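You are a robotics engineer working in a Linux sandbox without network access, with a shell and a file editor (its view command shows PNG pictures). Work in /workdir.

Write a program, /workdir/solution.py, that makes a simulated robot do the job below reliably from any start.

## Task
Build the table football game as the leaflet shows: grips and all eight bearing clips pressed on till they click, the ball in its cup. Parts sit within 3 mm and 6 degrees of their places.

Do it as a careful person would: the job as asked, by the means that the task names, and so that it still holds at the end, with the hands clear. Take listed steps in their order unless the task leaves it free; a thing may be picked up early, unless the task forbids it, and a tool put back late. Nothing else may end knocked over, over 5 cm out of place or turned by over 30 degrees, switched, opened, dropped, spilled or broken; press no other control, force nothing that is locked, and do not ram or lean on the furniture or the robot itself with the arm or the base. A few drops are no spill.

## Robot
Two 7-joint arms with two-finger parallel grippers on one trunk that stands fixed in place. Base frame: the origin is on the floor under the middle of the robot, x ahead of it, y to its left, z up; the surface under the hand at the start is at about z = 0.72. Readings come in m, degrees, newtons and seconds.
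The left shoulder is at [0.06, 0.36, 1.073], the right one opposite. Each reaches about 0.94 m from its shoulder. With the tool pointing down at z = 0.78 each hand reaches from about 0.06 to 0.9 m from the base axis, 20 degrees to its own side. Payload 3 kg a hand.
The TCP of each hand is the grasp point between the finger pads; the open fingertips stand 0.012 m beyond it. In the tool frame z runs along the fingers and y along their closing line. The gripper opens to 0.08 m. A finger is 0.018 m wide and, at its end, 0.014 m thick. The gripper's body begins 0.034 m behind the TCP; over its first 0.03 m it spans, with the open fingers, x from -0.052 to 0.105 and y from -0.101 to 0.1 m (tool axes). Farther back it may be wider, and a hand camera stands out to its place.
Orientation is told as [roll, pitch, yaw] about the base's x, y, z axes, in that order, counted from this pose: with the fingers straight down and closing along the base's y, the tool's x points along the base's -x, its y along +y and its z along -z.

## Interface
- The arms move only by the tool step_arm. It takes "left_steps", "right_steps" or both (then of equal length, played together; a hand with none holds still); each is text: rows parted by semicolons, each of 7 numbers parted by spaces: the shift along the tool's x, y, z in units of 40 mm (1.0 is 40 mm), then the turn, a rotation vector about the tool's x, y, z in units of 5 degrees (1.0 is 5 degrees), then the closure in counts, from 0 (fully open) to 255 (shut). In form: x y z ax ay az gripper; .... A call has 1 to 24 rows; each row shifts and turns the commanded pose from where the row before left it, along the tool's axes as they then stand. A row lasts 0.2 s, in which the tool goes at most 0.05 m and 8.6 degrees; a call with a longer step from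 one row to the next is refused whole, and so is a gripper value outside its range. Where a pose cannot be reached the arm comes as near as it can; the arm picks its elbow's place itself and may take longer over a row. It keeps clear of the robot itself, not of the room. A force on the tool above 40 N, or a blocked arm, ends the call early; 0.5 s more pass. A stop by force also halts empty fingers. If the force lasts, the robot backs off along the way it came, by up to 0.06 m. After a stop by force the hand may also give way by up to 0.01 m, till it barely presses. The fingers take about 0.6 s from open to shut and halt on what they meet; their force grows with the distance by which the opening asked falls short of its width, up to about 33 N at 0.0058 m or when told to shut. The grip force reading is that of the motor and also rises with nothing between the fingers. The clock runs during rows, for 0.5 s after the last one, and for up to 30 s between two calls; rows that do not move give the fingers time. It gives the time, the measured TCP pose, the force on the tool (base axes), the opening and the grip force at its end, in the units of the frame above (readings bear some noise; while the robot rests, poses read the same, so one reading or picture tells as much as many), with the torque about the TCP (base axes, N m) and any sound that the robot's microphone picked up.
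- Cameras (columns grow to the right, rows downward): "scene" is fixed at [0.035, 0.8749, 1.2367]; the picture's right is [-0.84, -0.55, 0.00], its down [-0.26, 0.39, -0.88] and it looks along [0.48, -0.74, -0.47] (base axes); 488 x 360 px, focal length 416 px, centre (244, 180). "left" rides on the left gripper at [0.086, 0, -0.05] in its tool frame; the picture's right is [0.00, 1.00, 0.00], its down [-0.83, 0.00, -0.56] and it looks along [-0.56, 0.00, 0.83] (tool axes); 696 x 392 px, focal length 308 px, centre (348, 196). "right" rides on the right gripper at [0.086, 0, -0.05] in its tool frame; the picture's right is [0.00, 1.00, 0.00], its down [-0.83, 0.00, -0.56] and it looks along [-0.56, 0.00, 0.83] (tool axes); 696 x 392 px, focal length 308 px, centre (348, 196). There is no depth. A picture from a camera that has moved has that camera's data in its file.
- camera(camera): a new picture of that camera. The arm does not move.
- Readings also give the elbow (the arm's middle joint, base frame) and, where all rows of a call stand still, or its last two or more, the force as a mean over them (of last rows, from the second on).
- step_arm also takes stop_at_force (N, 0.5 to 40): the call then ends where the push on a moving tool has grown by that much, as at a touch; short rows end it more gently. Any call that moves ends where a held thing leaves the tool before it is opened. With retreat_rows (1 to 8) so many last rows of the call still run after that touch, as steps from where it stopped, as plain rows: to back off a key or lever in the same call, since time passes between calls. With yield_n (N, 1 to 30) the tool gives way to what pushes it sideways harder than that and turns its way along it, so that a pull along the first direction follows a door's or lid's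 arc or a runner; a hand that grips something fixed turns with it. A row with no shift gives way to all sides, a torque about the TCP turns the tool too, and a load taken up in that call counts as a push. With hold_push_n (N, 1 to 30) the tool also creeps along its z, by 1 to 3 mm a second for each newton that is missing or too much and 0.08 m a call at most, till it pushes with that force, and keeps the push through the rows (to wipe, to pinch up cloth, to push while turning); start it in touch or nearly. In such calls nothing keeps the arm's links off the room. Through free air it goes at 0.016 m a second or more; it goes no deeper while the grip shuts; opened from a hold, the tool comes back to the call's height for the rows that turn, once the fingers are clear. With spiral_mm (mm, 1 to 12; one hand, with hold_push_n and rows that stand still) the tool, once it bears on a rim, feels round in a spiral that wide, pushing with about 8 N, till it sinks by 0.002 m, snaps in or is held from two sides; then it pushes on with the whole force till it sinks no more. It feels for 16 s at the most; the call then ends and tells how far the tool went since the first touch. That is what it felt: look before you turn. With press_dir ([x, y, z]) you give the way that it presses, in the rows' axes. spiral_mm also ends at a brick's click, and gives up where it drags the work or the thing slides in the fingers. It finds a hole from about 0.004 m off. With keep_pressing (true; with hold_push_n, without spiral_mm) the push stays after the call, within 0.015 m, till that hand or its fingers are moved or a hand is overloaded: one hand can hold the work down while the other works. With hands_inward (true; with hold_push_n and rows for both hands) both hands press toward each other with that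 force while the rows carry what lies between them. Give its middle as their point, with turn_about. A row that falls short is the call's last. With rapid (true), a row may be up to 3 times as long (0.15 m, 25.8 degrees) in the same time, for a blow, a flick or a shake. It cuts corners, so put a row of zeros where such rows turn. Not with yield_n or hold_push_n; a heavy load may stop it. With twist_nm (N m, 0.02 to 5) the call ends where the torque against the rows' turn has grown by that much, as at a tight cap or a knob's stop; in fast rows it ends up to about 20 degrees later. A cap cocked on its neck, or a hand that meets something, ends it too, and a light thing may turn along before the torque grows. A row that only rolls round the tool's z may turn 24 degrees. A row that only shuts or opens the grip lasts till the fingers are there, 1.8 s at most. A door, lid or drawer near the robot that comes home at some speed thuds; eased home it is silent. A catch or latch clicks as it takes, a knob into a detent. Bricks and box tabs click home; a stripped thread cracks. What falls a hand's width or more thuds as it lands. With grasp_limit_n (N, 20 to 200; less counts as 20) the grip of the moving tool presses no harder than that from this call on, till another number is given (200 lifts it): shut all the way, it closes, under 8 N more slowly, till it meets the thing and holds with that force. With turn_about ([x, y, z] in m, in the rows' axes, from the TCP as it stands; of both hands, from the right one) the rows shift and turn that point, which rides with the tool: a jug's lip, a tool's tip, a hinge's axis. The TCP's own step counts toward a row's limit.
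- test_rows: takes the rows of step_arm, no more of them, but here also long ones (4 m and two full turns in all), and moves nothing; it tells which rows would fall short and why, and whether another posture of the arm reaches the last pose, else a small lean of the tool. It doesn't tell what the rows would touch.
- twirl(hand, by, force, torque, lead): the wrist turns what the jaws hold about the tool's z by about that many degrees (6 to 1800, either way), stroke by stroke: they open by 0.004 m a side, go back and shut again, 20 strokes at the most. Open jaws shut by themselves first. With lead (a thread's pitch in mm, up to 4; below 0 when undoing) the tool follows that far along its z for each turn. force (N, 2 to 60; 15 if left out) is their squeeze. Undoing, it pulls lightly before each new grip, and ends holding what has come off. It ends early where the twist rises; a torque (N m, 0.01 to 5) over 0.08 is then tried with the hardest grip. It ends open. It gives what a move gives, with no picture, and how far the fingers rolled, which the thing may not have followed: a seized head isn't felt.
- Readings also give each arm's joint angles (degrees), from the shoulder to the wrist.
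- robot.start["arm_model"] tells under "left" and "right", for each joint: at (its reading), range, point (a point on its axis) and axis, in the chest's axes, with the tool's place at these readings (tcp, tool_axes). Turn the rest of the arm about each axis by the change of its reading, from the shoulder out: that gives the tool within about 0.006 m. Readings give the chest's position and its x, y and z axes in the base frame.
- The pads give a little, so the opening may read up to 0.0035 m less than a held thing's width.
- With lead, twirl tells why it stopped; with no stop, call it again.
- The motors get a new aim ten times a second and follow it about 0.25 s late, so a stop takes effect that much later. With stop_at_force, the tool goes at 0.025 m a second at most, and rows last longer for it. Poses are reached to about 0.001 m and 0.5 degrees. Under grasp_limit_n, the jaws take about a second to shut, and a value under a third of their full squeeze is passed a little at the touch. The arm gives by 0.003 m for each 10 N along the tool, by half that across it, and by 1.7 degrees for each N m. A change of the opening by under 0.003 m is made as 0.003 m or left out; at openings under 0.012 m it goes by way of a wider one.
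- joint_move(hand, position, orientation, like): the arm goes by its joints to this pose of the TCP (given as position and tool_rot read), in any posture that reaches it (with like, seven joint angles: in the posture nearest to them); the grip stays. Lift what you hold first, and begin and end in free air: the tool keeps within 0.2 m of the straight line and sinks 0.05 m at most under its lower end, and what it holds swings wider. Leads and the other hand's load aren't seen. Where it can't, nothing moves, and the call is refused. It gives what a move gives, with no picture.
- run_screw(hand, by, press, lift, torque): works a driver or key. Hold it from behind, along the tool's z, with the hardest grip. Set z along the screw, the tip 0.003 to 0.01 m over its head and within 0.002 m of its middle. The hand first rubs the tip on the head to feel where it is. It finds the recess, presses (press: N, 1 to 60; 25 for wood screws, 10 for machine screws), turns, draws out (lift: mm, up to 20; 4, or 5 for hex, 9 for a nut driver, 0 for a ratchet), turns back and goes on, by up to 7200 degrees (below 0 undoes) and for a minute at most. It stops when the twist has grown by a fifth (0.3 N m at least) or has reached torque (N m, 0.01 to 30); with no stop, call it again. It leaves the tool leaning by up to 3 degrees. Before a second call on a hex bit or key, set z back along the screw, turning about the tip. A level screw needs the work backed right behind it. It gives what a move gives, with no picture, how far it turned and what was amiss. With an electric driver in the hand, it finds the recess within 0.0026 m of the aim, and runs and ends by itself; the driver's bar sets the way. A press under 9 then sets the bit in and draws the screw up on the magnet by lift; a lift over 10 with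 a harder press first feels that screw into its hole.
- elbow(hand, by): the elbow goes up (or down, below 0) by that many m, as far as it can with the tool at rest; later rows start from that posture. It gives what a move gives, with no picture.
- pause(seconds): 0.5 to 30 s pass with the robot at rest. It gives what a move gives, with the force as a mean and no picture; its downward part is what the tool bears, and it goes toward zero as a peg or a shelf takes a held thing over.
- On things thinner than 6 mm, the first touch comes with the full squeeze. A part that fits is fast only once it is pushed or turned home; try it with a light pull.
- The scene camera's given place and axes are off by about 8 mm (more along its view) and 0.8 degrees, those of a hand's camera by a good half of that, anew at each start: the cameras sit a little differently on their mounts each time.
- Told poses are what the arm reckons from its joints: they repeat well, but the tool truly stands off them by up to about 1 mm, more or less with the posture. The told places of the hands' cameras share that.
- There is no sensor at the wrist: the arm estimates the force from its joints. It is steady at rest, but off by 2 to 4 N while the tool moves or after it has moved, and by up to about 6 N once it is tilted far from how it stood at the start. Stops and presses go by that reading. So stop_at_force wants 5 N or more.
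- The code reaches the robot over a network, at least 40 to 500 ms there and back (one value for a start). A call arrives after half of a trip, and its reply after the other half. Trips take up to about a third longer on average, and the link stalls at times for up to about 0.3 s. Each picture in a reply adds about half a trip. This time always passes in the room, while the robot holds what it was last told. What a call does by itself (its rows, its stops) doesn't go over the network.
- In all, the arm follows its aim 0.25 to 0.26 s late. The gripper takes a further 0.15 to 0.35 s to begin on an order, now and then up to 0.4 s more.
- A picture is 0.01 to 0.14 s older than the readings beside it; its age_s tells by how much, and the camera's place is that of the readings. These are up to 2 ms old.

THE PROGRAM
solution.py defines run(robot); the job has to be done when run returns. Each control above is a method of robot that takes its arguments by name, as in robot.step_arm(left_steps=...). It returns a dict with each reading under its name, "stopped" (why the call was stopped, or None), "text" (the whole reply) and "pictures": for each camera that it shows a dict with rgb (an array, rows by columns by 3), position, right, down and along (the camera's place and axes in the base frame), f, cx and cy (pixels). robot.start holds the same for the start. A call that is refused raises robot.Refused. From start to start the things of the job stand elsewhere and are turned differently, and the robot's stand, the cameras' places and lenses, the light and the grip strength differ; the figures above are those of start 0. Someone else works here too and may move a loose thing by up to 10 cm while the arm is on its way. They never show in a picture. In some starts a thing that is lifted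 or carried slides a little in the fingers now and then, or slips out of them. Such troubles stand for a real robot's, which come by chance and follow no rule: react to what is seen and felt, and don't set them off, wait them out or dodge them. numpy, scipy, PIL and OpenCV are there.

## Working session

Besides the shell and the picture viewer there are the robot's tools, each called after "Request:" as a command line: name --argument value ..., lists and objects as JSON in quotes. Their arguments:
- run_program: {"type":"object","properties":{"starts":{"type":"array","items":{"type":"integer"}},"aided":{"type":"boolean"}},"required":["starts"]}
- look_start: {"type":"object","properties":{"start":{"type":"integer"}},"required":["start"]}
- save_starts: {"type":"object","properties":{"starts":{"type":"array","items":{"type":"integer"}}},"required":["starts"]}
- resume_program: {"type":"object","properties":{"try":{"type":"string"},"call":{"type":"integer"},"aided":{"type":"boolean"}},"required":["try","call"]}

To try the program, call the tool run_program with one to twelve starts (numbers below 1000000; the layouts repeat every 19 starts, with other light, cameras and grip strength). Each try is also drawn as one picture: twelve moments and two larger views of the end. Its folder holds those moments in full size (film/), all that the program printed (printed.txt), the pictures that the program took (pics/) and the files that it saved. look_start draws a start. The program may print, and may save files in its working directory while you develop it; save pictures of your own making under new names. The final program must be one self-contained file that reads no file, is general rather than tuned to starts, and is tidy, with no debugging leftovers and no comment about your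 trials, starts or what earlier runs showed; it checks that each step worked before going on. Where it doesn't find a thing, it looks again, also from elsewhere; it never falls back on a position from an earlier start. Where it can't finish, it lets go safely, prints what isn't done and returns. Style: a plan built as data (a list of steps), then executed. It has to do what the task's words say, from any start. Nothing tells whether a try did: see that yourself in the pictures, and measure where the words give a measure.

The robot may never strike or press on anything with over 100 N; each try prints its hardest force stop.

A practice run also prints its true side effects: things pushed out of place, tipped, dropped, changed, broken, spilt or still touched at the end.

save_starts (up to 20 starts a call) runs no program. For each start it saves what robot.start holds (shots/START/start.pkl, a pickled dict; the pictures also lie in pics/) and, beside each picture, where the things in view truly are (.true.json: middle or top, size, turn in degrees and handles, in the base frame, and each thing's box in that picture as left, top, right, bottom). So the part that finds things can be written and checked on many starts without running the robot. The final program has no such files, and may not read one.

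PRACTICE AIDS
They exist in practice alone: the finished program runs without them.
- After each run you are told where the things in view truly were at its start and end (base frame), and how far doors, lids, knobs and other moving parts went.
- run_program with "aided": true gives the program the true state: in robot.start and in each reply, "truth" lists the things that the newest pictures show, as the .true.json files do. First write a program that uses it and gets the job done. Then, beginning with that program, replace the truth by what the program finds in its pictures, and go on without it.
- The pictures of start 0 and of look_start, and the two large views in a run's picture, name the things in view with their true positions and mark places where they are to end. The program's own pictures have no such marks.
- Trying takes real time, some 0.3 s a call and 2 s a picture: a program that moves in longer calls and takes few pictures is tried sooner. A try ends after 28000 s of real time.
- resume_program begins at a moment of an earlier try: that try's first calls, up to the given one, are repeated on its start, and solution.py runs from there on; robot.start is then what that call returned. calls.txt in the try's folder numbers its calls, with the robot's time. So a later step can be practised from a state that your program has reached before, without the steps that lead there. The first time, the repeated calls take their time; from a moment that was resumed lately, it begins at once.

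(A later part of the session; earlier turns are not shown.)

```bash
cd /workdir/dev/parts && cat e_arm.py f_grasps.py
```

```text
# ---------------------------------------------------------------- arms

CAMERA = shift(0.0855, 0, -0.0505) @ turn("y", -34.1) @ turn("z", 90)
PAD = 3 * MM


def gazing(target, distance, yaw, slant):
    """The tool pose at which the hand camera looks at a point, slant degrees off the vertical."""
    camera = tool((0, 0, 0), yaw, 34.1 - slant) @ CAMERA
    return tool(target - distance * camera[:3, 2] - camera[:3, 3], yaw, 34.1 - slant)


class Chain:
    """The kinematics of one arm; all methods work on stacks of postures (radians)."""

    SEEDS = np.radians([[a, -20 if a else 0, -a, 130, -a, 50, wrist] for a in (0, 60, -60) for wrist in (-160, -45, 70)])

    def __init__(self, arm_model, chest):
        self.zero, self.limits = np.radians(arm_model["at"]), np.radians(arm_model["range"]).T
        self.axes, self.points = np.array(arm_model["axis"]), np.array(arm_model["point"]) + chest
        self.axes /= np.linalg.norm(self.axes, axis=1, keepdims=True)
        self.tool = pose(np.array(arm_model["tcp"]) + chest,
                         Rotation.from_matrix(np.transpose(arm_model["tool_axes"])).as_matrix())

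    def forward(self, Q):
        """The tool's poses, and the joints' axes and points."""
        T, axes, points = np.tile(np.eye(4), (len(Q), 1, 1)), [], []
        for axis, point, angles in zip(self.axes, self.points, (Q - self.zero).T):
            axes.append(T[:, :3, :3] @ axis)
            points.append(T[:, :3, :3] @ point + T[:, :3, 3])
            T[:, :3, :3] = T[:, :3, :3] @ Rotation.from_rotvec(np.outer(angles, axis)).as_matrix()
            T[:, :3, 3] = points[-1] - T[:, :3, :3] @ point
        return T @ self.tool, np.stack(axes, 1), np.stack(points, 1)

    def strain(self, Q):
        """How twisted and how near their limits the joints are, and the slope of that."""
        low, high = np.maximum(0, 1 - (Q - self.limits[0]) / 0.4), np.maximum(0, 1 - (self.limits[1] - Q) / 0.4)
        weights = np.array([0.1, 0, 0.25, 0, 0.25, 0, 0])
        return (weights * Q ** 2 + 4 * (low ** 3 + high ** 3)).sum(1), 2 * weights * Q + 30 * (high ** 2 - low ** 2)

    def settle(self, goals, Q, rounds=35):
        """Postures near Q that reach the goals, and their strain (infinite where they fall short)."""
        for left in range(rounds, 0, -1):
            T, axes, points = self.forward(Q)
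            turns = Rotation.from_matrix(goals[:, :3, :3] @ T[:, :3, :3].transpose(0, 2, 1)).as_rotvec()
            miss = np.c_[goals[:, :3, 3] - T[:, :3, 3], 0.3 * turns][..., None]
            Jt = np.concatenate([np.cross(axes, T[:, None, :3, 3] - points), 0.3 * axes], 2)
            J = Jt.transpose(0, 2, 1)
            ease = -np.clip(0.08 * self.strain(Q)[1], -0.2, 0.2)[..., None] * (left > 5)
            step = (Jt @ np.linalg.solve(J @ Jt + 1e-5 * np.eye(6), miss - J @ ease) + ease)[..., 0]
            step /= np.maximum(1, np.abs(step).max(1, keepdims=True) / 0.4)
            Q = np.clip(Q + step, self.limits[0] + 0.03, self.limits[1] - 0.03)
        return Q, np.where(np.linalg.norm(miss, axis=(1, 2)) < 0.002, self.strain(Q)[0], np.inf)

    def solve(self, goals):
        """The least strained posture for each goal."""
        count = len(self.SEEDS)
        Q, strain = self.settle(np.repeat(goals, count, 0), np.tile(self.SEEDS, (len(goals), 1)))
        best = strain.reshape(-1, count).argmin(1) + count * np.arange(len(goals))
        return Q[best], strain[best]


def filled(solids, spacing):
    """Points all through four-sided solids."""
    points = []
    for solid in solids:
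        corners = solid.points[[0, 1, 3, 2, 4, 5, 7, 6]].reshape(2, 2, 2, 3)
        for axis in range(3):
            count = int(np.linalg.norm(np.diff(corners, axis=axis), axis=-1).max() / spacing) + 2
            corners = np.linspace(corners.take(0, axis), corners.take(1, axis), count, axis=axis)
        points.append(corners.reshape(-1, 3))
    return np.vstack(points)


BODY = filled([Solid(rectangle(-20, 20, -101, 101, -34), rectangle(-32, 32, -104, 104, -115), "white"),
               box(-53, -28, -17, 17, -83, -44, "black"), box(75, 113, -16, 16, -85, -49, "black"),
               box(25, 75, -6, 6, -105, -72, "black")], 0.012)
BODY = np.vstack([BODY, filled([box(-60, 60, -75, 75, -230, -115, "white")], 0.04)])


@cache
def finger_points(opening_mm):
    inner = opening_mm / 2
    return filled([solid for y in (-1, 1) for solid in (
        box(-9, 9, y * inner, y * (inner + 14.5), -5, 12, "black"),
        Solid(rectangle(-9, 9, y * (inner + 8), y * (inner + 14.5), -5),
              rectangle(-11, 11, y * (inner + 12), y * (inner + 26), -24), "white"))], 0.004)


class Relief:
    """The height of whatever stands on the table, on a 1 mm grid."""

    CORNER, SIZE = np.array([0.0, -1.0]), (1400, 2000)

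    def __init__(self, scene):
        self.heights, self.grown = np.full(self.SIZE, TABLE, np.float32), {}
        bodies = [at(T, solid.points) for shape, T in scene for solid in shape.solids]
        for points in sorted(bodies, key=lambda points: points[:, 2].max()):
            hull = cv2.convexHull(np.round((points[:, :2] - self.CORNER)[:, ::-1] / MM).astype(np.int32))
            cv2.fillConvexPoly(self.heights, hull, float(points[:, 2].max()))

    def clearance(self, poses, points, margin_mm):
        """For each pose, how high the points stay over the relief widened by the margin."""
        if margin_mm not in self.grown:
            self.grown[margin_mm] = cv2.dilate(self.heights, np.ones((2 * margin_mm + 1,) * 2))
        placed = points @ poses[:, :3, :3].transpose(0, 2, 1) + poses[:, None, :3, 3]
        cells = np.clip(((placed[..., :2] - self.CORNER) / MM + 0.5).astype(int), 0, np.subtract(self.SIZE, 1))
        return (placed[..., 2] - self.grown[margin_mm][cells[..., 0], cells[..., 1]]).min(1)

    def crowding(self, poses, opening):
        """0 where the hand has ample room, more where it has little, infinite where it would touch."""
        fingers, cost = finger_points(round(opening / MM)), np.zeros(len(poses))
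        for finger_margin, body_margin, price in ((1, 5, np.inf), (3, 9, 1.0), (6, 16, 0.3)):
            free = np.flatnonzero(np.isfinite(cost))
            touches = ((self.clearance(poses[free], fingers, finger_margin) < 1.5 * MM)
                       | (self.clearance(poses[free], BODY, body_margin) < (body_margin - 1) * MM))
            cost[free[touches]] += price
        return cost


class Hand:
    """One arm with its gripper and camera. All moves start from the measured pose."""

    def __init__(self, robot, readings, side):
        self.robot, self.readings, self.side = robot, readings, side
        self.chain = Chain(readings["arm_model"][side], readings["chest position"])
        self.mount_error, self.closure = np.eye(4), 0
        self.held = None
        self.parked = False

    def read(self, name):
        return np.array(self.readings[f"{self.side}_{name}"])

    @property
    def T(self):
        return pose(self.read("position")) @ turn("xyz", *self.read("tool_rot")) @ DOWN

    @property
    def opening(self):
        return float(self.read("grip_width"))

    def call(self, control, **arguments):
        try:
            reply = getattr(self.robot, control)(**arguments)
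        except self.robot.Refused as refusal:
            raise Trouble(f"{control} was refused: {refusal}") from refusal
        self.readings.update(reply)
        return reply

    def rows(self, goals, stride=0.04, swing=7.0):
        """Rows that lead straight through the goals, at most stride (m) and swing (degrees) long."""
        rows, here = [], self.T
        for goal in goals:
            distance, angle = gap(here, goal)
            count, six, start = int(max(distance / stride, angle / swing)) + 1, twist(inv(here) @ goal), here
            for k in range(1, count + 1):
                there = start @ nudge(six * k / count)
                rows.append(twist(inv(here) @ there) / np.repeat([0.04, 5 * DEG], 3))
                here = there
        return rows

    def play(self, rows, **options):
        """Runs rows, in several calls if they are many; gives the last reply."""
        for first in range(0, len(rows), 24):
            text = "; ".join(" ".join(f"{value:.5f}" for value in row) + f" {self.closure}" for row in rows[first:first + 24])
            reply = self.call("step_arm", **{f"{self.side}_steps": text}, **options)
            if reply["stopped"]:
                break
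        return reply

    def move(self, *goals, stride=0.04, settle=False):
        """Through free air."""
        self.parked = False
        reply = self.play(self.rows(goals, stride) + [np.zeros(6)] * (2 if settle else 0))
        distance, angle = gap(self.T, goals[-1])
        if reply["stopped"] or distance > 0.012 or angle > 4:
            raise Trouble(f"the {self.side} hand fell short by {distance / MM:.0f} mm ({reply['stopped']})")

    def feel(self, goal, force):
        """Slowly toward a goal; tells whether a touch ended it."""
        return bool(self.play(self.rows([goal], 0.02), stop_at_force=force)["stopped"])

    def set_opening(self, opening, now=True):
        self.closure = int(np.clip(round(255 * (1 - opening / 0.08)), 0, 255))
        if now:
            self.play([np.zeros(6)])

    def swing_to(self, goal, posture):
        """By the joints, in the given posture."""
        self.parked = False
        orientation = Rotation.from_matrix((goal @ DOWN)[:3, :3]).as_euler("xyz", degrees=True)
        reply = self.call("joint_move", hand=self.side, position=goal[:3, 3].tolist(),
                          orientation=orientation.tolist(), like=np.degrees(posture).tolist())
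        if reply["stopped"]:
            raise Trouble(f"the {self.side} arm was stopped: {reply['stopped']}")

    def view(self, picture=None):
        picture = picture or self.call("camera", camera=self.side)["pictures"][self.side]
        return View(picture, self.mount_error, [(fingers_model(self.opening), self.T)])


# ---------------------------------------------------------------- grasps and seats

PITCHES = (0, 12, 24, 35, -10, -20)
BORE = 26


@dataclass
class Grasp:
    T: np.ndarray
    width: float
    cost: float


def grasp_at(point, yaw, pitch, width, roll=0, cost=0.0):
    """The pads' middle lies at a point (mm) of the thing; pitch above 0 raises the camera."""
    T = tool(np.multiply(point, MM), yaw, pitch) @ turn("x", roll) @ shift(z=-PAD)
    return Grasp(T, width * MM, cost + (abs(pitch) + abs(roll)) / 25)


def pad_reach(pitch):
    """How far (mm) the pads' lowest corner lies under their middle."""
    return 9 * (np.cos(pitch * DEG) + abs(np.sin(pitch * DEG)))


@cache
def building_grasps(kind):
    """The grasps, in a part's own axes, with which it can be built in."""
    ways = list(product((0, 180), PITCHES))
    if kind == "goal":
        return [grasp_at((x, 0, z), yaw, pitch, 57.6, cost=cost)
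                for yaw, pitch in ways for x, z, cost in ((-7.5, 39, 0), (-10, 43, 0.4))]
    if kind == "clip":
        return [grasp_at((0, 0, pad_reach(pitch) + 4), yaw, pitch, 18.8) for yaw, pitch in ways]
    if kind == "grip":
        return [grasp_at((0, 8, pad_reach(pitch) - 6.5), yaw + 90, pitch, 20) for yaw, pitch in ways]
    if kind == "ball":
        return [grasp_at((0, 0, pad_reach(pitch) - 4), yaw, pitch, 20)
                for yaw, pitch in product(range(0, 360, 30), (0, 20))]
    return [grasp_at((0, y, 2), yaw, 0, 6, roll) for yaw, roll in product((90, -90), (0, 12, -12, 24, -24))
            for y in ((23,) if kind == "keeper" else (6,))]


def rod_seat(kind, team):
    return shift(SLOTS[kind, team] * MM, 0, ROD_LEVEL * MM) @ turn("z", 0 if team == "blue" else 180)


def seats(step):
    """The poses, in the frame's axes, at which a step's part may end, with a cost for each."""
    if step.kind == "goal":
        return [(turn("z", 0 if step.team == "red" else 180) @ shift(-152.5 * MM, 0, 12.7 * MM), 0)]
    if step.kind == "clip":
        return [(shift(SLOTS[step.rod] * MM, step.wall * WALL * MM, 66.6 * MM) @ turn("z", yaw), 0) for yaw in (0, 180)]
    if step.kind == "grip":
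        return [(rod_seat(*step.rod) @ shift(y=(BARE_END + 28 - BORE) * MM) @ turn("y", roll), abs(roll) / 20)
                for roll in (0, 15, -15, 30, -30)]
    if step.kind == "ball":
        return [(shift(0, WALL * MM, 90 * MM) @ turn("z", yaw), 0) for yaw in range(0, 360, 30)]
    return [(rod_seat(step.kind, step.team), 0)]
```

```bash
cd /workdir/dev/parts && cat g_shop.py z_debug.py ../harness.py
```

```text
# ---------------------------------------------------------------- the table and what is on it

LOOSE = {"goal", "grip", "clip", "ring", "ball"}
HOVER = 0.075
PLAY = {"goal": 0.012, "clip": 0.012, "grip": 0.012, "ball": 0.014, "keeper": 0.016, "striker": 0.016}


def raised(T, by):
    return shift(z=by) @ T


class Workshop:
    """Keeps track of everything on the table and moves the hands over it."""

    def __init__(self, robot):
        self.readings = dict(robot.start)
        self.hands = [Hand(robot, self.readings, side) for side in SIDES]
        self.frame = None
        self.built = []
        self.things = []
        self.clutter = []

    def scene(self, without=None):
        things = scene_of(thing for thing in self.things if thing is not without)
        return things + (self.game() if self.frame else [])

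    def game(self, T=None):
        T = self.frame.T if T is None else T
        return [(self.frame.shape, T)] + [(part.shape, T @ part.T) for part in self.built]

    def relief(self, without=None):
        return Relief(self.scene(without) + self.clutter)

    def other(self, hand):
        return self.hands[1 - self.hands.index(hand)]

    # ---- moving

    def travel(self, hand, goal, alone=True):
        """Up, over by the joints, and down to the goal."""
        if alone and not self.other(hand).parked:
            self.park(self.other(hand))
        relief, here = self.relief(), hand.T
        points = np.vstack([BODY, finger_points(80)] + ([at(hand.held.T, hand.held.shape.points)] if hand.held else []))
        distance, angle = gap(here, goal)
        if distance < 0.06 and angle < 30:
            path = np.array([here @ nudge(share * twist(inv(here) @ goal)) for share in np.linspace(0, 1, 8)])
            if relief.clearance(path, points, 3).min() > 0:
                hand.move(goal, settle=True)
                return
        postures = np.vstack([np.radians(hand.read("joint angles")), hand.chain.solve(goal[None])[0]])
        for level in np.arange(TABLE + 0.15, TABLE + 0.45, 0.025):
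            ends = np.array([raised(T, max(0, level - T[2, 3])) for T in (here, goal)])
            (start, end), strain = hand.chain.settle(ends, postures, 15)
            path = hand.chain.forward(np.linspace(start, end, 30))[0]
            if np.isfinite(strain[1]) and relief.clearance(path, points, 20).min() > 0.025:
                break
        else:
            raise Trouble(f"there is no clear way for the {hand.side} hand")
        if ends[0][2, 3] > here[2, 3] + 0.003:
            hand.move(ends[0])
        hand.swing_to(ends[1], end)
        hand.move(goal, settle=True)

    def park(self, hand):
        self.travel(hand, tool((0.4, SIDES[hand.side] * 0.52, 1.04)), alone=False)
        hand.parked = True

    def look_at(self, hand, target, distance, yaws, slants):
        """A picture of a point from the handiest of some directions, or None if there is none."""
        ways = list(product(yaws, slants))
        poses = np.array([gazing(np.array(target), distance, *way) for way in ways])
        cost = hand.chain.solve(poses)[1] + self.relief().crowding(poses, 0.08) + 0.08 * np.arange(len(ways))
        if cost.min() > 6:
            return None
        hand.set_opening(0.08, now=False)
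        self.travel(hand, poses[cost.argmin()])
        return hand.view()

    # ---- looking

    def survey(self):
        """Finds the frame, calibrates both cameras on it and lists what lies on the table."""
        views = {hand: [hand.view(self.readings["pictures"][hand.side])] for hand in self.hands}
        self.things = [find_leaflet([seen[0] for seen in views.values()], [])]
        places = [T for T in (find_frame(seen[0]) for seen in views.values()) if T is not None]
        self.frame = Thing("frame", "", places[0]) if places else None
        if not places:
            self.find_frame_again(self.hands[0])
        overviews = []
        for hand in self.hands:
            side = SIDES[hand.side]
            views[hand] += self.calibrate(hand)
            for ahead, slants in ((-0.04, (8, 16, 24)), (0.22, (24, 32, 40))):
                target = (self.frame.T[0, 3] + ahead, side * 0.36, TABLE)
                overviews.append(self.look_at(hand, target, 0.41, (0, side * 15), slants))
            views[hand][0].T = views[hand][0].told @ hand.mount_error
        overviews, witnesses = [view for view in overviews if view], sum(views.values(), [])
        self.things = find_things(overviews, self.game(), {"rack"}, witnesses)
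        self.things.append(find_leaflet(overviews + witnesses, self.scene()))
        self.things += find_things(overviews, self.scene(), LOOSE, witnesses)
        log('survey', ' '.join(f'{t.team[:1]}{t.kind}:{t.score:.2f}@{t.T[0,3]:.3f},{t.T[1,3]:.3f}' for t in self.things))  # DBG

    def calibrate(self, hand):
        side = SIDES[hand.side]
        for _ in range(3):
            middle = self.frame.T[:3, 3]
            views = [self.look_at(hand, middle, distance, [side * yaw for yaw in yaws], slants) for distance, yaws, slants in (
                (0.27, (40, 25), (36, 45)), (0.34, (0, -20), (5, 15, 25)),
                (0.27, (-85, -70), (25, 15, 35)), (0.3, (-160, -145), (10, 0, 20)))]
            views = [view for view in views if view]
            mount_error, T, worst = calibrate(views, self.frame.T)
            log('calibrated', hand.side, len(views), twist(mount_error) * 1000, T[:3, 3], heading(T), worst)  # DBG
            if len(views) > 2 and worst < 8:
                hand.mount_error, self.frame.T = mount_error, T
                return views
            self.find_frame_again(hand)
        raise Trouble(f"the {hand.side} camera could not be calibrated")

    def find_frame_again(self, hand):
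        side = SIDES[hand.side]
        x, y = self.frame.T[:2, 3] if self.frame else (0.55, 0)
        for target, yaws in (((x, y), (-60, -90, -30, 0)), ((x, y), (0, 30)), ((0.45, 0), (-30, 0)), ((0.7, 0), (-90, -120))):
            view = self.look_at(hand, (*target, TABLE), 0.38, [side * yaw for yaw in yaws], (15, 25, 34))
            T = view and find_frame(view, self.built)
            if T is not None:
                self.frame = Thing("frame", "", T)
                log('frame found again', T[:3, 3], heading(T))  # DBG
                return
        raise Trouble("the frame is not to be seen")

    def check_frame(self, hand, view):
        """Measures the frame in a close view; tells whether it was still about where it had been."""
        held = [(hand.held.shape, hand.T @ hand.held.T)] if hand.held else []
        others = scene_of(self.things) + self.game()[1:] + held
        result = fit(view, self.frame.shape, self.frame.T, spread(3, 1, 0.15, 1.5), (12, 8, 5, 3, 2, 2), others)
        log('frame', f'{result.score:.2f}', result.count, twist(inv(self.frame.T) @ result.T) * 1000)  # DBG
        show(view, [(self.frame.shape, result.T)] + held, 'frame')  # DBG
        if result.score > 0.5:
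            self.frame.T = shift(*result.T[:2, 3], TABLE) @ turn("z", heading(result.T))
            return result.T
        self.find_frame_again(hand)
        return None

    # ---- choosing and taking parts

    def choose(self, thing, step, hands):
        """The cheapest (cost, hand, grasp, seat) that takes a thing straight to its place."""
        relief, grasps, options = self.relief(thing), building_grasps(thing.kind), []
        opening = grasps[0].width + PLAY[thing.kind]
        picks = thing.T @ np.array([grasp.T for grasp in grasps])
        room = relief.crowding(picks, opening) + [grasp.cost for grasp in grasps]
        for hand in hands:
            pick_cost = room + self.reach(hand, picks, room)
            pairs = [(grasp, seat, cost + extra) for grasp, cost in zip(grasps, pick_cost) if np.isfinite(cost)
                     for seat, extra in seats(step)]
            pairs = sorted(pairs, key=lambda pair: pair[2])[:48]
            if pairs:
                puts = np.array([self.frame.T @ seat @ grasp.T for grasp, seat, _ in pairs])
                put_room = relief.crowding(puts, grasps[0].width + 0.005)
                put_cost = put_room + self.reach(hand, puts, put_room)
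                options += [(cost + extra, hand, grasp, seat) for (grasp, seat, cost), extra in zip(pairs, put_cost)]
        return min(options, key=lambda option: option[0], default=(np.inf, None, None, None))

    @staticmethod
    def reach(hand, poses, room):
        """The arm's strain at poses and above them; those without room are skipped."""
        cost, free = np.full(len(poses), np.inf), np.isfinite(room)
        if free.any():
            postures, strain = hand.chain.solve(poses[free])
            above = hand.chain.settle(raised(poses[free], 0.13), postures, 12)[1]
            cost[free] = np.maximum(strain, above)
        return cost

    def inspect(self, hand, thing, view):
        """Measures a loose thing in a close view; tells whether it is there."""
        others = self.scene(thing)
        before = thing.T  # DBG
        thing.T = fit(view, thing.shape, thing.T, spread(xy=4, z=0.3, yaw=8), (12, 8, 5), others).T
        thing.score = 0
        confirm(thing, [view], others)
        log('inspect', thing.kind, f'{thing.score:.2f}', getattr(thing, 'lead', ''), twist(inv(before) @ thing.T) * 1000)  # DBG
        show(view, [(thing.shape, thing.T)], thing.kind)  # DBG
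        return thing.score > 0.55

    def take(self, hand, thing, grasp):
        hand.set_opening(grasp.width + PLAY[thing.kind], now=False)
        goal = thing.T @ grasp.T
        hand.move(raised(goal, 0.05))
        if hand.feel(goal, 7):
            hand.move(raised(goal, HOVER))
            raise Trouble(f"the fingers met something over the {thing.kind}")
        hand.set_opening(0)
        held = inv(hand.T) @ thing.T
        log('held', twist(grasp.T @ held) * 1000, hand.opening)  # DBG
        held = inv(grasp.T) @ pose(at(grasp.T, (held[:3, 3] - inv(grasp.T)[:3, 3]) * [1, 0, 1]) - grasp.T[:3, 3])
        self.things.remove(thing)
        hand.held = Thing(thing.kind, thing.team, held)


@dataclass(frozen=True)
class Step:
    kind: str
    team: str = ""
    rod: tuple = ()
    wall: int = 0


def log(*a): pass  # DBG
def show(*a): pass  # DBG
"""dev only: records calls and replies; replays a recording up to a call for resume_program"""
import pickle,time,os,json,numpy as np,cv2
class Rec:
    def __init__(s,robot):
        s.robot=robot; s.start=robot.start; s.Refused=robot.Refused; s.n=0; s.log=[]; s.f=open('trace.txt','w'); s.keep(('start',{},robot.start))
    def keep(s,e):
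        name,a,r=e
        if isinstance(r,dict):
            r=dict(r); r['pictures']={k:dict(p,rgb=cv2.imencode('.png',p['rgb'])[1]) for k,p in (r.get('pictures') or {}).items() if k!='scene' or name!='start'}
        with open('rec.pkl','ab') as f: pickle.dump((name,a,r),f)
    def note(s,*a):
        print(*a,file=s.f,flush=True)
    def __getattr__(s,name):
        def call(**a):
            s.n+=1
            try: r=getattr(s.robot,name)(**a)
            except s.Refused as e:
                s.keep((name,a,str(e))); s.note(s.n,name,'REFUSED',e); raise
            s.keep((name,a,r))
            if name!='camera':
                sides=[h for h in('left','right') if h+'_steps' in a or a.get('hand')==h] or ['left','right']
                opt={k:v for k,v in a.items() if not k.endswith('steps') and k not in('hand','position','orientation','like')}
                s.note(s.n,name,opt or '','t%.1f'%r['t'],*[f"{h[0]} p{np.round(np.array(r[h+'_position'])*1000,1).tolist()} r{r[h+'_tool_rot']} F{r[h+'_contact_force']} w{r[h+'_grip_width']*1000:.1f}" for h in sides],r.get('stopped') or '',*[f'{k}={v}' for k,v in r.items() if 'sound' in k or 'heard' in k])
            else: s.note(s.n,'camera',a['camera'])
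            return r
        return call
def load(folder):
    out=[]
    with open(folder+'/rec.pkl','rb') as f:
        while True:
            try: name,a,r=pickle.load(f)
            except EOFError: return out
            out.append((name,a,r))
def unpack(r):
    return dict(r,pictures={k:dict(p,rgb=cv2.imdecode(p['rgb'],1)) for k,p in r['pictures'].items()})
class End(BaseException): pass
class Replay:
    """feeds the recorded replies up to call `upto`, then goes live (or raises End)"""
    def __init__(s,folder,upto=None,live=None):
        s.log=load(folder); s.n=0; s.upto=len(s.log)-1 if upto is None else upto; s.live=live; s.start=unpack(s.log[0][2])
        s.Refused=live.Refused if live else type('Refused',(Exception,),{})
    def __getattr__(s,name):
        def call(**a):
            s.n+=1
            if s.n>s.upto:
                if s.live is None: raise End()
                return getattr(s.live,name)(**a)
            nm,b,r=s.log[s.n]
            if nm!=name: print('REPLAY DIVERGED at',s.n,nm,name); raise End()
            if isinstance(r,str): raise s.Refused(r)
            return unpack(r)
        return call
def attach(sol,rec):
    import off
    def log(*a): rec.note('   #',*[np.round(x,4 if np.abs(x).max()<1.2 else 2).tolist() if isinstance(x,np.ndarray) else (round(x,4) if isinstance(x,float) else x) for x in a])
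    def show(view,things,name): cv2.imwrite(f'v{rec.count():03d}_{name}.jpg',off.draw(view,things,scale=2,creases=False)[::-1,::-1])
    sol.log,sol.show=log,show
class Quiet:
    pass
def start(robot,sol,folder=None,upto=None):
    rep=Replay(folder,upto,robot) if folder else None
    rec=Rec(rep or robot); rec.count=lambda: rec.n
    attach(sol,rec); return rec
```

```bash
cd /workdir/dev/parts && cat c_vision.py
```

```text
# ---------------------------------------------------------------- pictures

def ramp(values, low, high):
    return np.clip((values - low) / (high - low), 0, 1)


def cast(scene, eye, rays):
    """Depth, paint and normal where each ray first meets the scene, a list of (shape, pose)."""
    depth, paint, normal = np.full(len(rays), np.inf), np.zeros(len(rays), int), np.zeros((len(rays), 3))
    length = np.linalg.norm(rays, axis=1)
    for shape, T in scene:
        origin, ways = at(inv(T), eye), rays @ T[:3, :3]
        for solid in shape.solids:
            to_middle = solid.middle - origin
            near = np.flatnonzero(to_middle @ to_middle - (ways @ to_middle / length) ** 2 < solid.radius ** 2)
            if not len(near):
                continue
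            slope = ways[near] @ solid.normals.T
            meets = (solid.offsets - solid.normals @ origin) / np.where(np.abs(slope) < 1e-12, 1e-12, slope)
            entries = np.where(slope < 0, meets, -np.inf)
            entry = entries.max(1)
            hit = (entry > 0) & (entry < np.where(slope >= 0, meets, np.inf).min(1)) & (entry < depth[near])
            depth[near[hit]], paint[near[hit]] = entry[hit], solid.paint
            normal[near[hit]] = solid.normals[entries[hit].argmax(1)] @ T[:3, :3].T
    return depth, paint, normal


@dataclass
class Outline:
    """Points of a model's visible edges: in the model, in the picture, and how the picture agrees."""
    points: np.ndarray
    pixels: np.ndarray
    normals: np.ndarray
    paints: np.ndarray
    is_line: np.ndarray
    offsets: np.ndarray = None
    strength: np.ndarray = None


class View:
    """One picture of a hand camera."""

    def __init__(self, picture, mount_error, hand):
        self.image = picture["rgb"].astype(np.float32)
        self.size = np.array(self.image.shape[1::-1])
        self.f, self.centre = picture["f"], np.array([picture["cx"], picture["cy"]]) - 0.5
        axes = Rotation.from_matrix(np.c_[picture["right"], picture["down"], picture["along"]])
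        self.told = pose(picture["position"], axes.as_matrix())
        self.T = self.told @ mount_error
        self.hand = hand

    @property
    def eye(self):
        return self.T[:3, 3]

    def project(self, points):
        seen = at(inv(self.T), points)
        return self.centre + self.f * seen[..., :2] / np.maximum(seen[..., 2:], 0.01), seen[..., 2]

    def rays(self, pixels):
        flat = (np.reshape(pixels, (-1, 2)) - self.centre) / self.f
        return np.c_[flat, np.ones(len(flat))] @ self.T[:3, :3].T

    def on_level(self, pixels, z):
        rays = self.rays(pixels)
        return self.eye + rays * ((z - self.eye[2]) / np.minimum(rays[:, 2], -1e-3))[:, None]

    def inside(self, pixels, margin=3):
        return ((pixels > margin) & (pixels < self.size - 1 - margin)).all(-1)

    def sample(self, pixels):
        pixels = pixels.astype(np.float32)
        return cv2.remap(self.image, pixels[..., 0], pixels[..., 1], cv2.INTER_LINEAR, borderMode=cv2.BORDER_REPLICATE)

    def paint(self, canvas, scene, corner=(0, 0), scale=1):
        """Draws the scene's paint numbers, far solids first."""
        solids = [(solid, T) for shape, T in scene for solid in shape.solids]
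        solids.sort(key=lambda item: at(item[1], item[0].middle)[2])
        for solid, T in solids:
            pixels, depth = self.project(at(T, solid.points))
            if depth.max() > 0.01:
                hull = cv2.convexHull(np.round(16 * (pixels - corner) / scale).astype(np.int32))
                cv2.fillConvexPoly(canvas, hull, solid.paint, shift=4)
        return canvas

    def covered(self, scene):
        return self.paint(np.zeros(self.size[::-1], np.uint8), scene) > 0

    @cached_property
    def colours(self):
        """For each paint, how much every pixel looks like it (0 to 1)."""
        logs = np.log(cv2.GaussianBlur(self.image, (0, 0), 0.8) + 8)
        warm, cold, light = logs[..., 0] - logs[..., 1], logs[..., 2] - logs[..., 1], logs.mean(2)
        plain = (np.abs(warm) < 0.3) & (np.abs(cold) < 0.18) & (light > np.median(light) - 0.3)
        warm, cold = warm - np.median(warm[plain]), cold - np.median(cold[plain])
        maps = {"red": ramp(warm + 0.7 * np.minimum(cold, 0), 0.25, 0.5), "blue": ramp(cold, 0.18, 0.36),
                "green": ramp(np.minimum(-warm, -cold), 0.12, 0.32)}
        maps["wood"] = ramp(warm - cold, 0.2, 0.36) * ramp(warm, 0, 0.08) * (1 - maps["red"])
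        grey = 1 - np.maximum.reduce(list(maps.values()))
        level = np.median(light[plain])
        maps["vivid"] = (1 - grey) * (logs.max(2) > level)
        small = cv2.resize((45 * np.where(grey > 0.5, light, level)).astype(np.uint8), None, fx=0.25, fy=0.25)
        width = int(np.clip(0.011 * self.f / (self.eye[2] - TABLE), 5, 30))
        ground = cv2.resize(cv2.medianBlur(small, 2 * width + 1), tuple(self.size)) / np.float32(45)
        maps["black"] = grey * ramp(ground - light, 0.12, 0.36)
        maps["white"] = grey * ramp(light - ground, 0.04, 0.2)
        return maps

    @cached_property
    def slopes(self):
        """Which way the picture changes at each pixel; about of unit length on a sharp edge."""
        light = cv2.GaussianBlur(np.log(self.image + 8).mean(2), (0, 0), 0.8)
        slopes = np.dstack([cv2.Sobel(light, -1, *order) / 8 for order in ((1, 0), (0, 1))])
        return slopes / (cv2.dilate(np.linalg.norm(slopes, axis=2), np.ones((3, 3))) + 0.025)[..., None]

    def outline(self, shape, T, others, spacing=3.0, creases=False):
        """The colour borders and painted lines that this view should show of a shape."""
        facing = np.einsum("ekj,ej->ek", shape.edge_normals, at(inv(T), self.eye) - shape.edges[:, 0]) > 0
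        sharp = (shape.edge_normals[:, 0] * shape.edge_normals[:, 1]).sum(1) < 0.9
        ends, depth = self.project(at(T, shape.edges))
        spans = shape.edges[:, 1] - shape.edges[:, 0]
        length = np.minimum(np.linalg.norm(spans, axis=1) * self.f / np.maximum(depth.mean(1), 0.06),
                            np.linalg.norm(ends[:, 1] - ends[:, 0], axis=1))
        shown = facing.any(1) & (sharp | ~facing.all(1) | shape.is_line) & (depth.max(1) > 0.03) & (length > 1)
        counts = np.where(shown, np.maximum(1, length // spacing), 0).astype(int)
        edge = np.repeat(np.arange(len(counts)), counts)
        share = (np.arange(len(edge)) - np.repeat(np.cumsum(counts) - counts, counts) + 0.5) / counts[edge]
        points = shape.edges[edge, 0] + spans[edge] * share[:, None]
        pixels, depth = self.project(at(T, points))
        keep = (depth > 0.03) & self.inside(pixels)
        edge, points, pixels, depth = edge[keep], points[keep], pixels[keep], depth[keep]
        along = self.project(at(T, points + 1e-3 * spans[edge]))[0] - pixels
        normals = along[:, ::-1] * [-1, 1] / (np.linalg.norm(along, axis=1, keepdims=True) + 1e-12)

        def beside(scene, *steps):
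            hits = cast(scene, self.eye, self.rays(np.vstack([pixels + step * normals for step in steps])))
            return [values.reshape(len(steps), len(pixels), *values.shape[1:]) for values in hits]

        others = [*others, *self.hand]
        met, paints, faces = beside([(shape, T), *others], 0, -1.3, 1.3)
        visible = (met[0] > depth - 0.6 * MM) & (beside(others, -3, 3)[0].min(0) > depth - 3 * MM)
        border = (paints[1] != paints[2]) & (paints[1:] != PAINT["shiny"]).all(0)
        crease = creases & (paints[1] == paints[2]) & ((faces[1] * faces[2]).sum(1) < 0.75)
        use = visible & (border | crease | shape.is_line[edge])
        return Outline(points[use], pixels[use], normals[use], paints[1:, use].T, shape.is_line[edge[use]])

    def search(self, outline, reach):
        """Finds, across each outline point, the nearest edge with the right change of colour."""
        outline.offsets, outline.strength = np.zeros((2, len(outline.points)))
        if not len(outline.points):
            return outline
        steps = np.arange(-np.ceil(reach) - 4, np.ceil(reach) + 4.01, 0.5)
        grid = outline.pixels[:, None] + steps[:, None] * outline.normals[:, None]
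        along = (outline.normals[:, ::-1] * [1, -1])[:, None]
        profile = cv2.GaussianBlur(sum(self.sample(grid + k * along) for k in (-1, 0, 1)) / 3, (5, 1), 1.0)
        change = profile[:, 4:] - profile[:, :-4]
        wanted = RGB[outline.paints[:, 1]] - RGB[outline.paints[:, 0]]
        wanted -= 0.75 * wanted.mean(1, keepdims=True) * (np.ptp(wanted, axis=1) > 40)[:, None]
        size = np.linalg.norm(wanted, axis=1, keepdims=True)
        edge = np.where(size > 1, np.einsum("nsc,nc->ns", change, wanted / (size + 1e-9)), np.linalg.norm(change, axis=2))
        score = np.where(outline.is_line[:, None], profile.min(2)[:, 2:-2], edge)
        # What stands out of its surroundings is a real edge or line; a shadow's soft border does not.
        crisp = score[:, 5:-5] - np.maximum(score[:, 10:] + score[:, :-10], 0) / 2
        steps, before, here, after = steps[7:-7], score[:, 4:-6], score[:, 5:-5], score[:, 6:-4]
        peak = (here >= before) & (here > after) & (np.abs(steps) <= reach)
        best = np.arange(len(here)), np.where(peak, crisp / (1 + (steps / reach) ** 2), -1e9).argmax(1)
        bend = np.minimum(before[best] - 2 * here[best] + after[best], -1e-6)
        outline.offsets = steps[best[1]] + np.clip(0.25 * (before[best] - after[best]) / bend, -0.5, 0.5)
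        outline.strength = np.where(peak[best], crisp[best], 0)
        return outline


def spread(xy=0.0, z=0.0, tilt=0.0, yaw=0.0):
    """How far (mm, degrees) a pose may be off along and about the base's axes."""
    return np.array([xy * MM, xy * MM, z * MM, tilt * DEG, tilt * DEG, yaw * DEG]) + 1e-6


@dataclass
class Fit:
    T: np.ndarray
    score: float
    count: int
    information: np.ndarray


def fit(view, shape, T, freedom, reaches=(6, 4, 2.5, 2), others=(), axes=np.eye(4), creases=False):
    """Moves a shape till its outline lies on the picture's edges; the score is the share that does."""
    pivot = pose(T[:3, 3], axes[:3, :3])
    local, six = inv(pivot) @ T, np.zeros(6)
    for reach in reaches:
        placed = pivot @ nudge(six)
        found = view.search(view.outline(shape, placed @ local, others, creases=creases), reach)
        points = at(local, found.points)
        seen = at(inv(view.T) @ placed, points)
        slope = np.c_[found.normals, -(found.normals * seen[:, :2]).sum(1) / seen[:, 2]] * view.f / seen[:, 2:]
        slope = slope @ view.T[:3, :3].T
        J = np.c_[slope @ pivot[:3, :3], np.cross(points, slope @ placed[:3, :3])]
        step, trust = np.zeros(6), ramp(found.strength, 4, 10)
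        for scale in (reach / 2, reach / 3, reach / 4, reach / 5, reach / 5):
            weights = trust / (1 + ((found.offsets - J @ step) / scale) ** 2)
            information = J.T @ (J * weights[:, None])
            step = np.linalg.solve(information + np.diag(freedom ** -2.0),
                                   J.T @ (weights * found.offsets) - six / freedom ** 2)
        six += step
    agrees = trust * (1 - ramp(np.abs(found.offsets - J @ step), 0.5, 1.3))
    return Fit(pivot @ nudge(six) @ local, agrees.sum() / (len(agrees) + 2), len(agrees), information)


def scan(view, maps, shape, guesses, reach):
    """Slides each guessed pose over the colour maps by up to reach (m); gives (score, pose), best first."""
    results = []
    for T in guesses:
        middle = at(T, shape.middle)
        pixel, depth = view.project(middle)
        pixels = np.clip(view.project(at(T, shape.points))[0], -200, view.size + 200)
        scale = max(1, int(np.sqrt(np.prod(np.ptp(pixels, axis=0))) / 40))
        corner, slack = np.floor(pixels.min(0)) - 4 * scale, int(reach * view.f / depth / scale) + 1
        size = (np.ptp(pixels, axis=0) / scale).astype(int) + 10
        stencil = view.paint(np.zeros(size[::-1], np.uint8), [(shape, T)], corner, scale)
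        window = np.c_[scale * np.eye(2), corner - slack * scale]
        total = 0
        for name, colour in maps.items():
            inner = (stencil == PAINT[name]).astype(np.float32)
            rim = cv2.dilate(inner, np.ones((5, 5))) - inner
            patch = cv2.warpAffine(colour, window, tuple(size + 2 * slack), flags=cv2.INTER_LINEAR | cv2.WARP_INVERSE_MAP)
            total += cv2.matchTemplate(patch, inner / (inner.sum() + 1) - rim / (rim.sum() + 1), cv2.TM_CCORR) / len(maps)
        if len(shape.solids) < 8:
            edges = view.outline(shape, T, [], max(2, np.ptp(pixels, axis=0).max() / 16), creases=True)
            steps = np.mgrid[-slack:slack + 1, -slack:slack + 1].reshape(2, -1).T[:, ::-1] * scale
            if len(edges.points):
                there = (edges.pixels + steps[:, None]).astype(np.float32)
                slopes = cv2.remap(view.slopes, there, None, cv2.INTER_LINEAR)
                total = 0.5 * total + (np.einsum("snk,nk->sn", slopes, edges.normals) ** 2).mean(1).reshape(total.shape)
        _, score, _, place = cv2.minMaxLoc(total)
        moved = view.on_level(pixel + (np.array(place) - slack) * scale, middle[2])[0]
        results.append((score, pose(moved - middle) @ T))
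    return sorted(results, key=lambda result: -result[0])


def likeness(view, shape, T, others):
    """How many more of a shape's pixels have their colour than lack it."""
    pixels = view.project(at(T, shape.points))[0]
    low, high = np.clip([pixels.min(0), pixels.max(0) + 1], 0, view.size - 1).astype(int)
    grid = np.mgrid[low[0]:high[0], low[1]:high[1]].reshape(2, -1).T
    depth, paints, _ = cast([(shape, T)], view.eye, view.rays(grid))
    paints[depth > cast([*others, *view.hand], view.eye, view.rays(grid))[0]] = PAINT["table"]
    return sum((2 * view.colours[name][tuple(grid[paints == PAINT[name]].T[::-1])] - 1).sum()
               for name in ("red", "blue", "black"))


def bore_evidence(view, T, others):
    """Above 0 where the end of a grip that the view shows agrees with the bore being at -y."""
    end = np.sign(at(inv(T), view.eye)[1])
    face = T @ shift(y=end * 28 * MM)
    eye = at(inv(face), view.eye)
    distance = np.linalg.norm(eye)
    area = end * eye[1] / distance * (view.f * 3.4 * MM / distance) ** 2
    spots = np.array([(x, 0, z) for x, z in product(np.linspace(-6, 6, 13), repeat=2) if np.hypot(x, z) < 6.6]) * MM
    pixels, depth = view.project(at(face, spots))
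    if area < 2 or not view.inside(pixels).all() or (cast([*others, *view.hand], view.eye, view.rays(pixels))[0] < depth).any():
        return 0.0
    light = np.log(view.sample(pixels[None])[0].max(1) + 8)
    middle = np.linalg.norm(spots, axis=1) < 3.1 * MM
    dip = np.percentile(light[~middle], 40) - np.percentile(light[middle], 20)
    return -end * np.clip(dip - 0.12, -0.1, 0.2) * 10 * area
```

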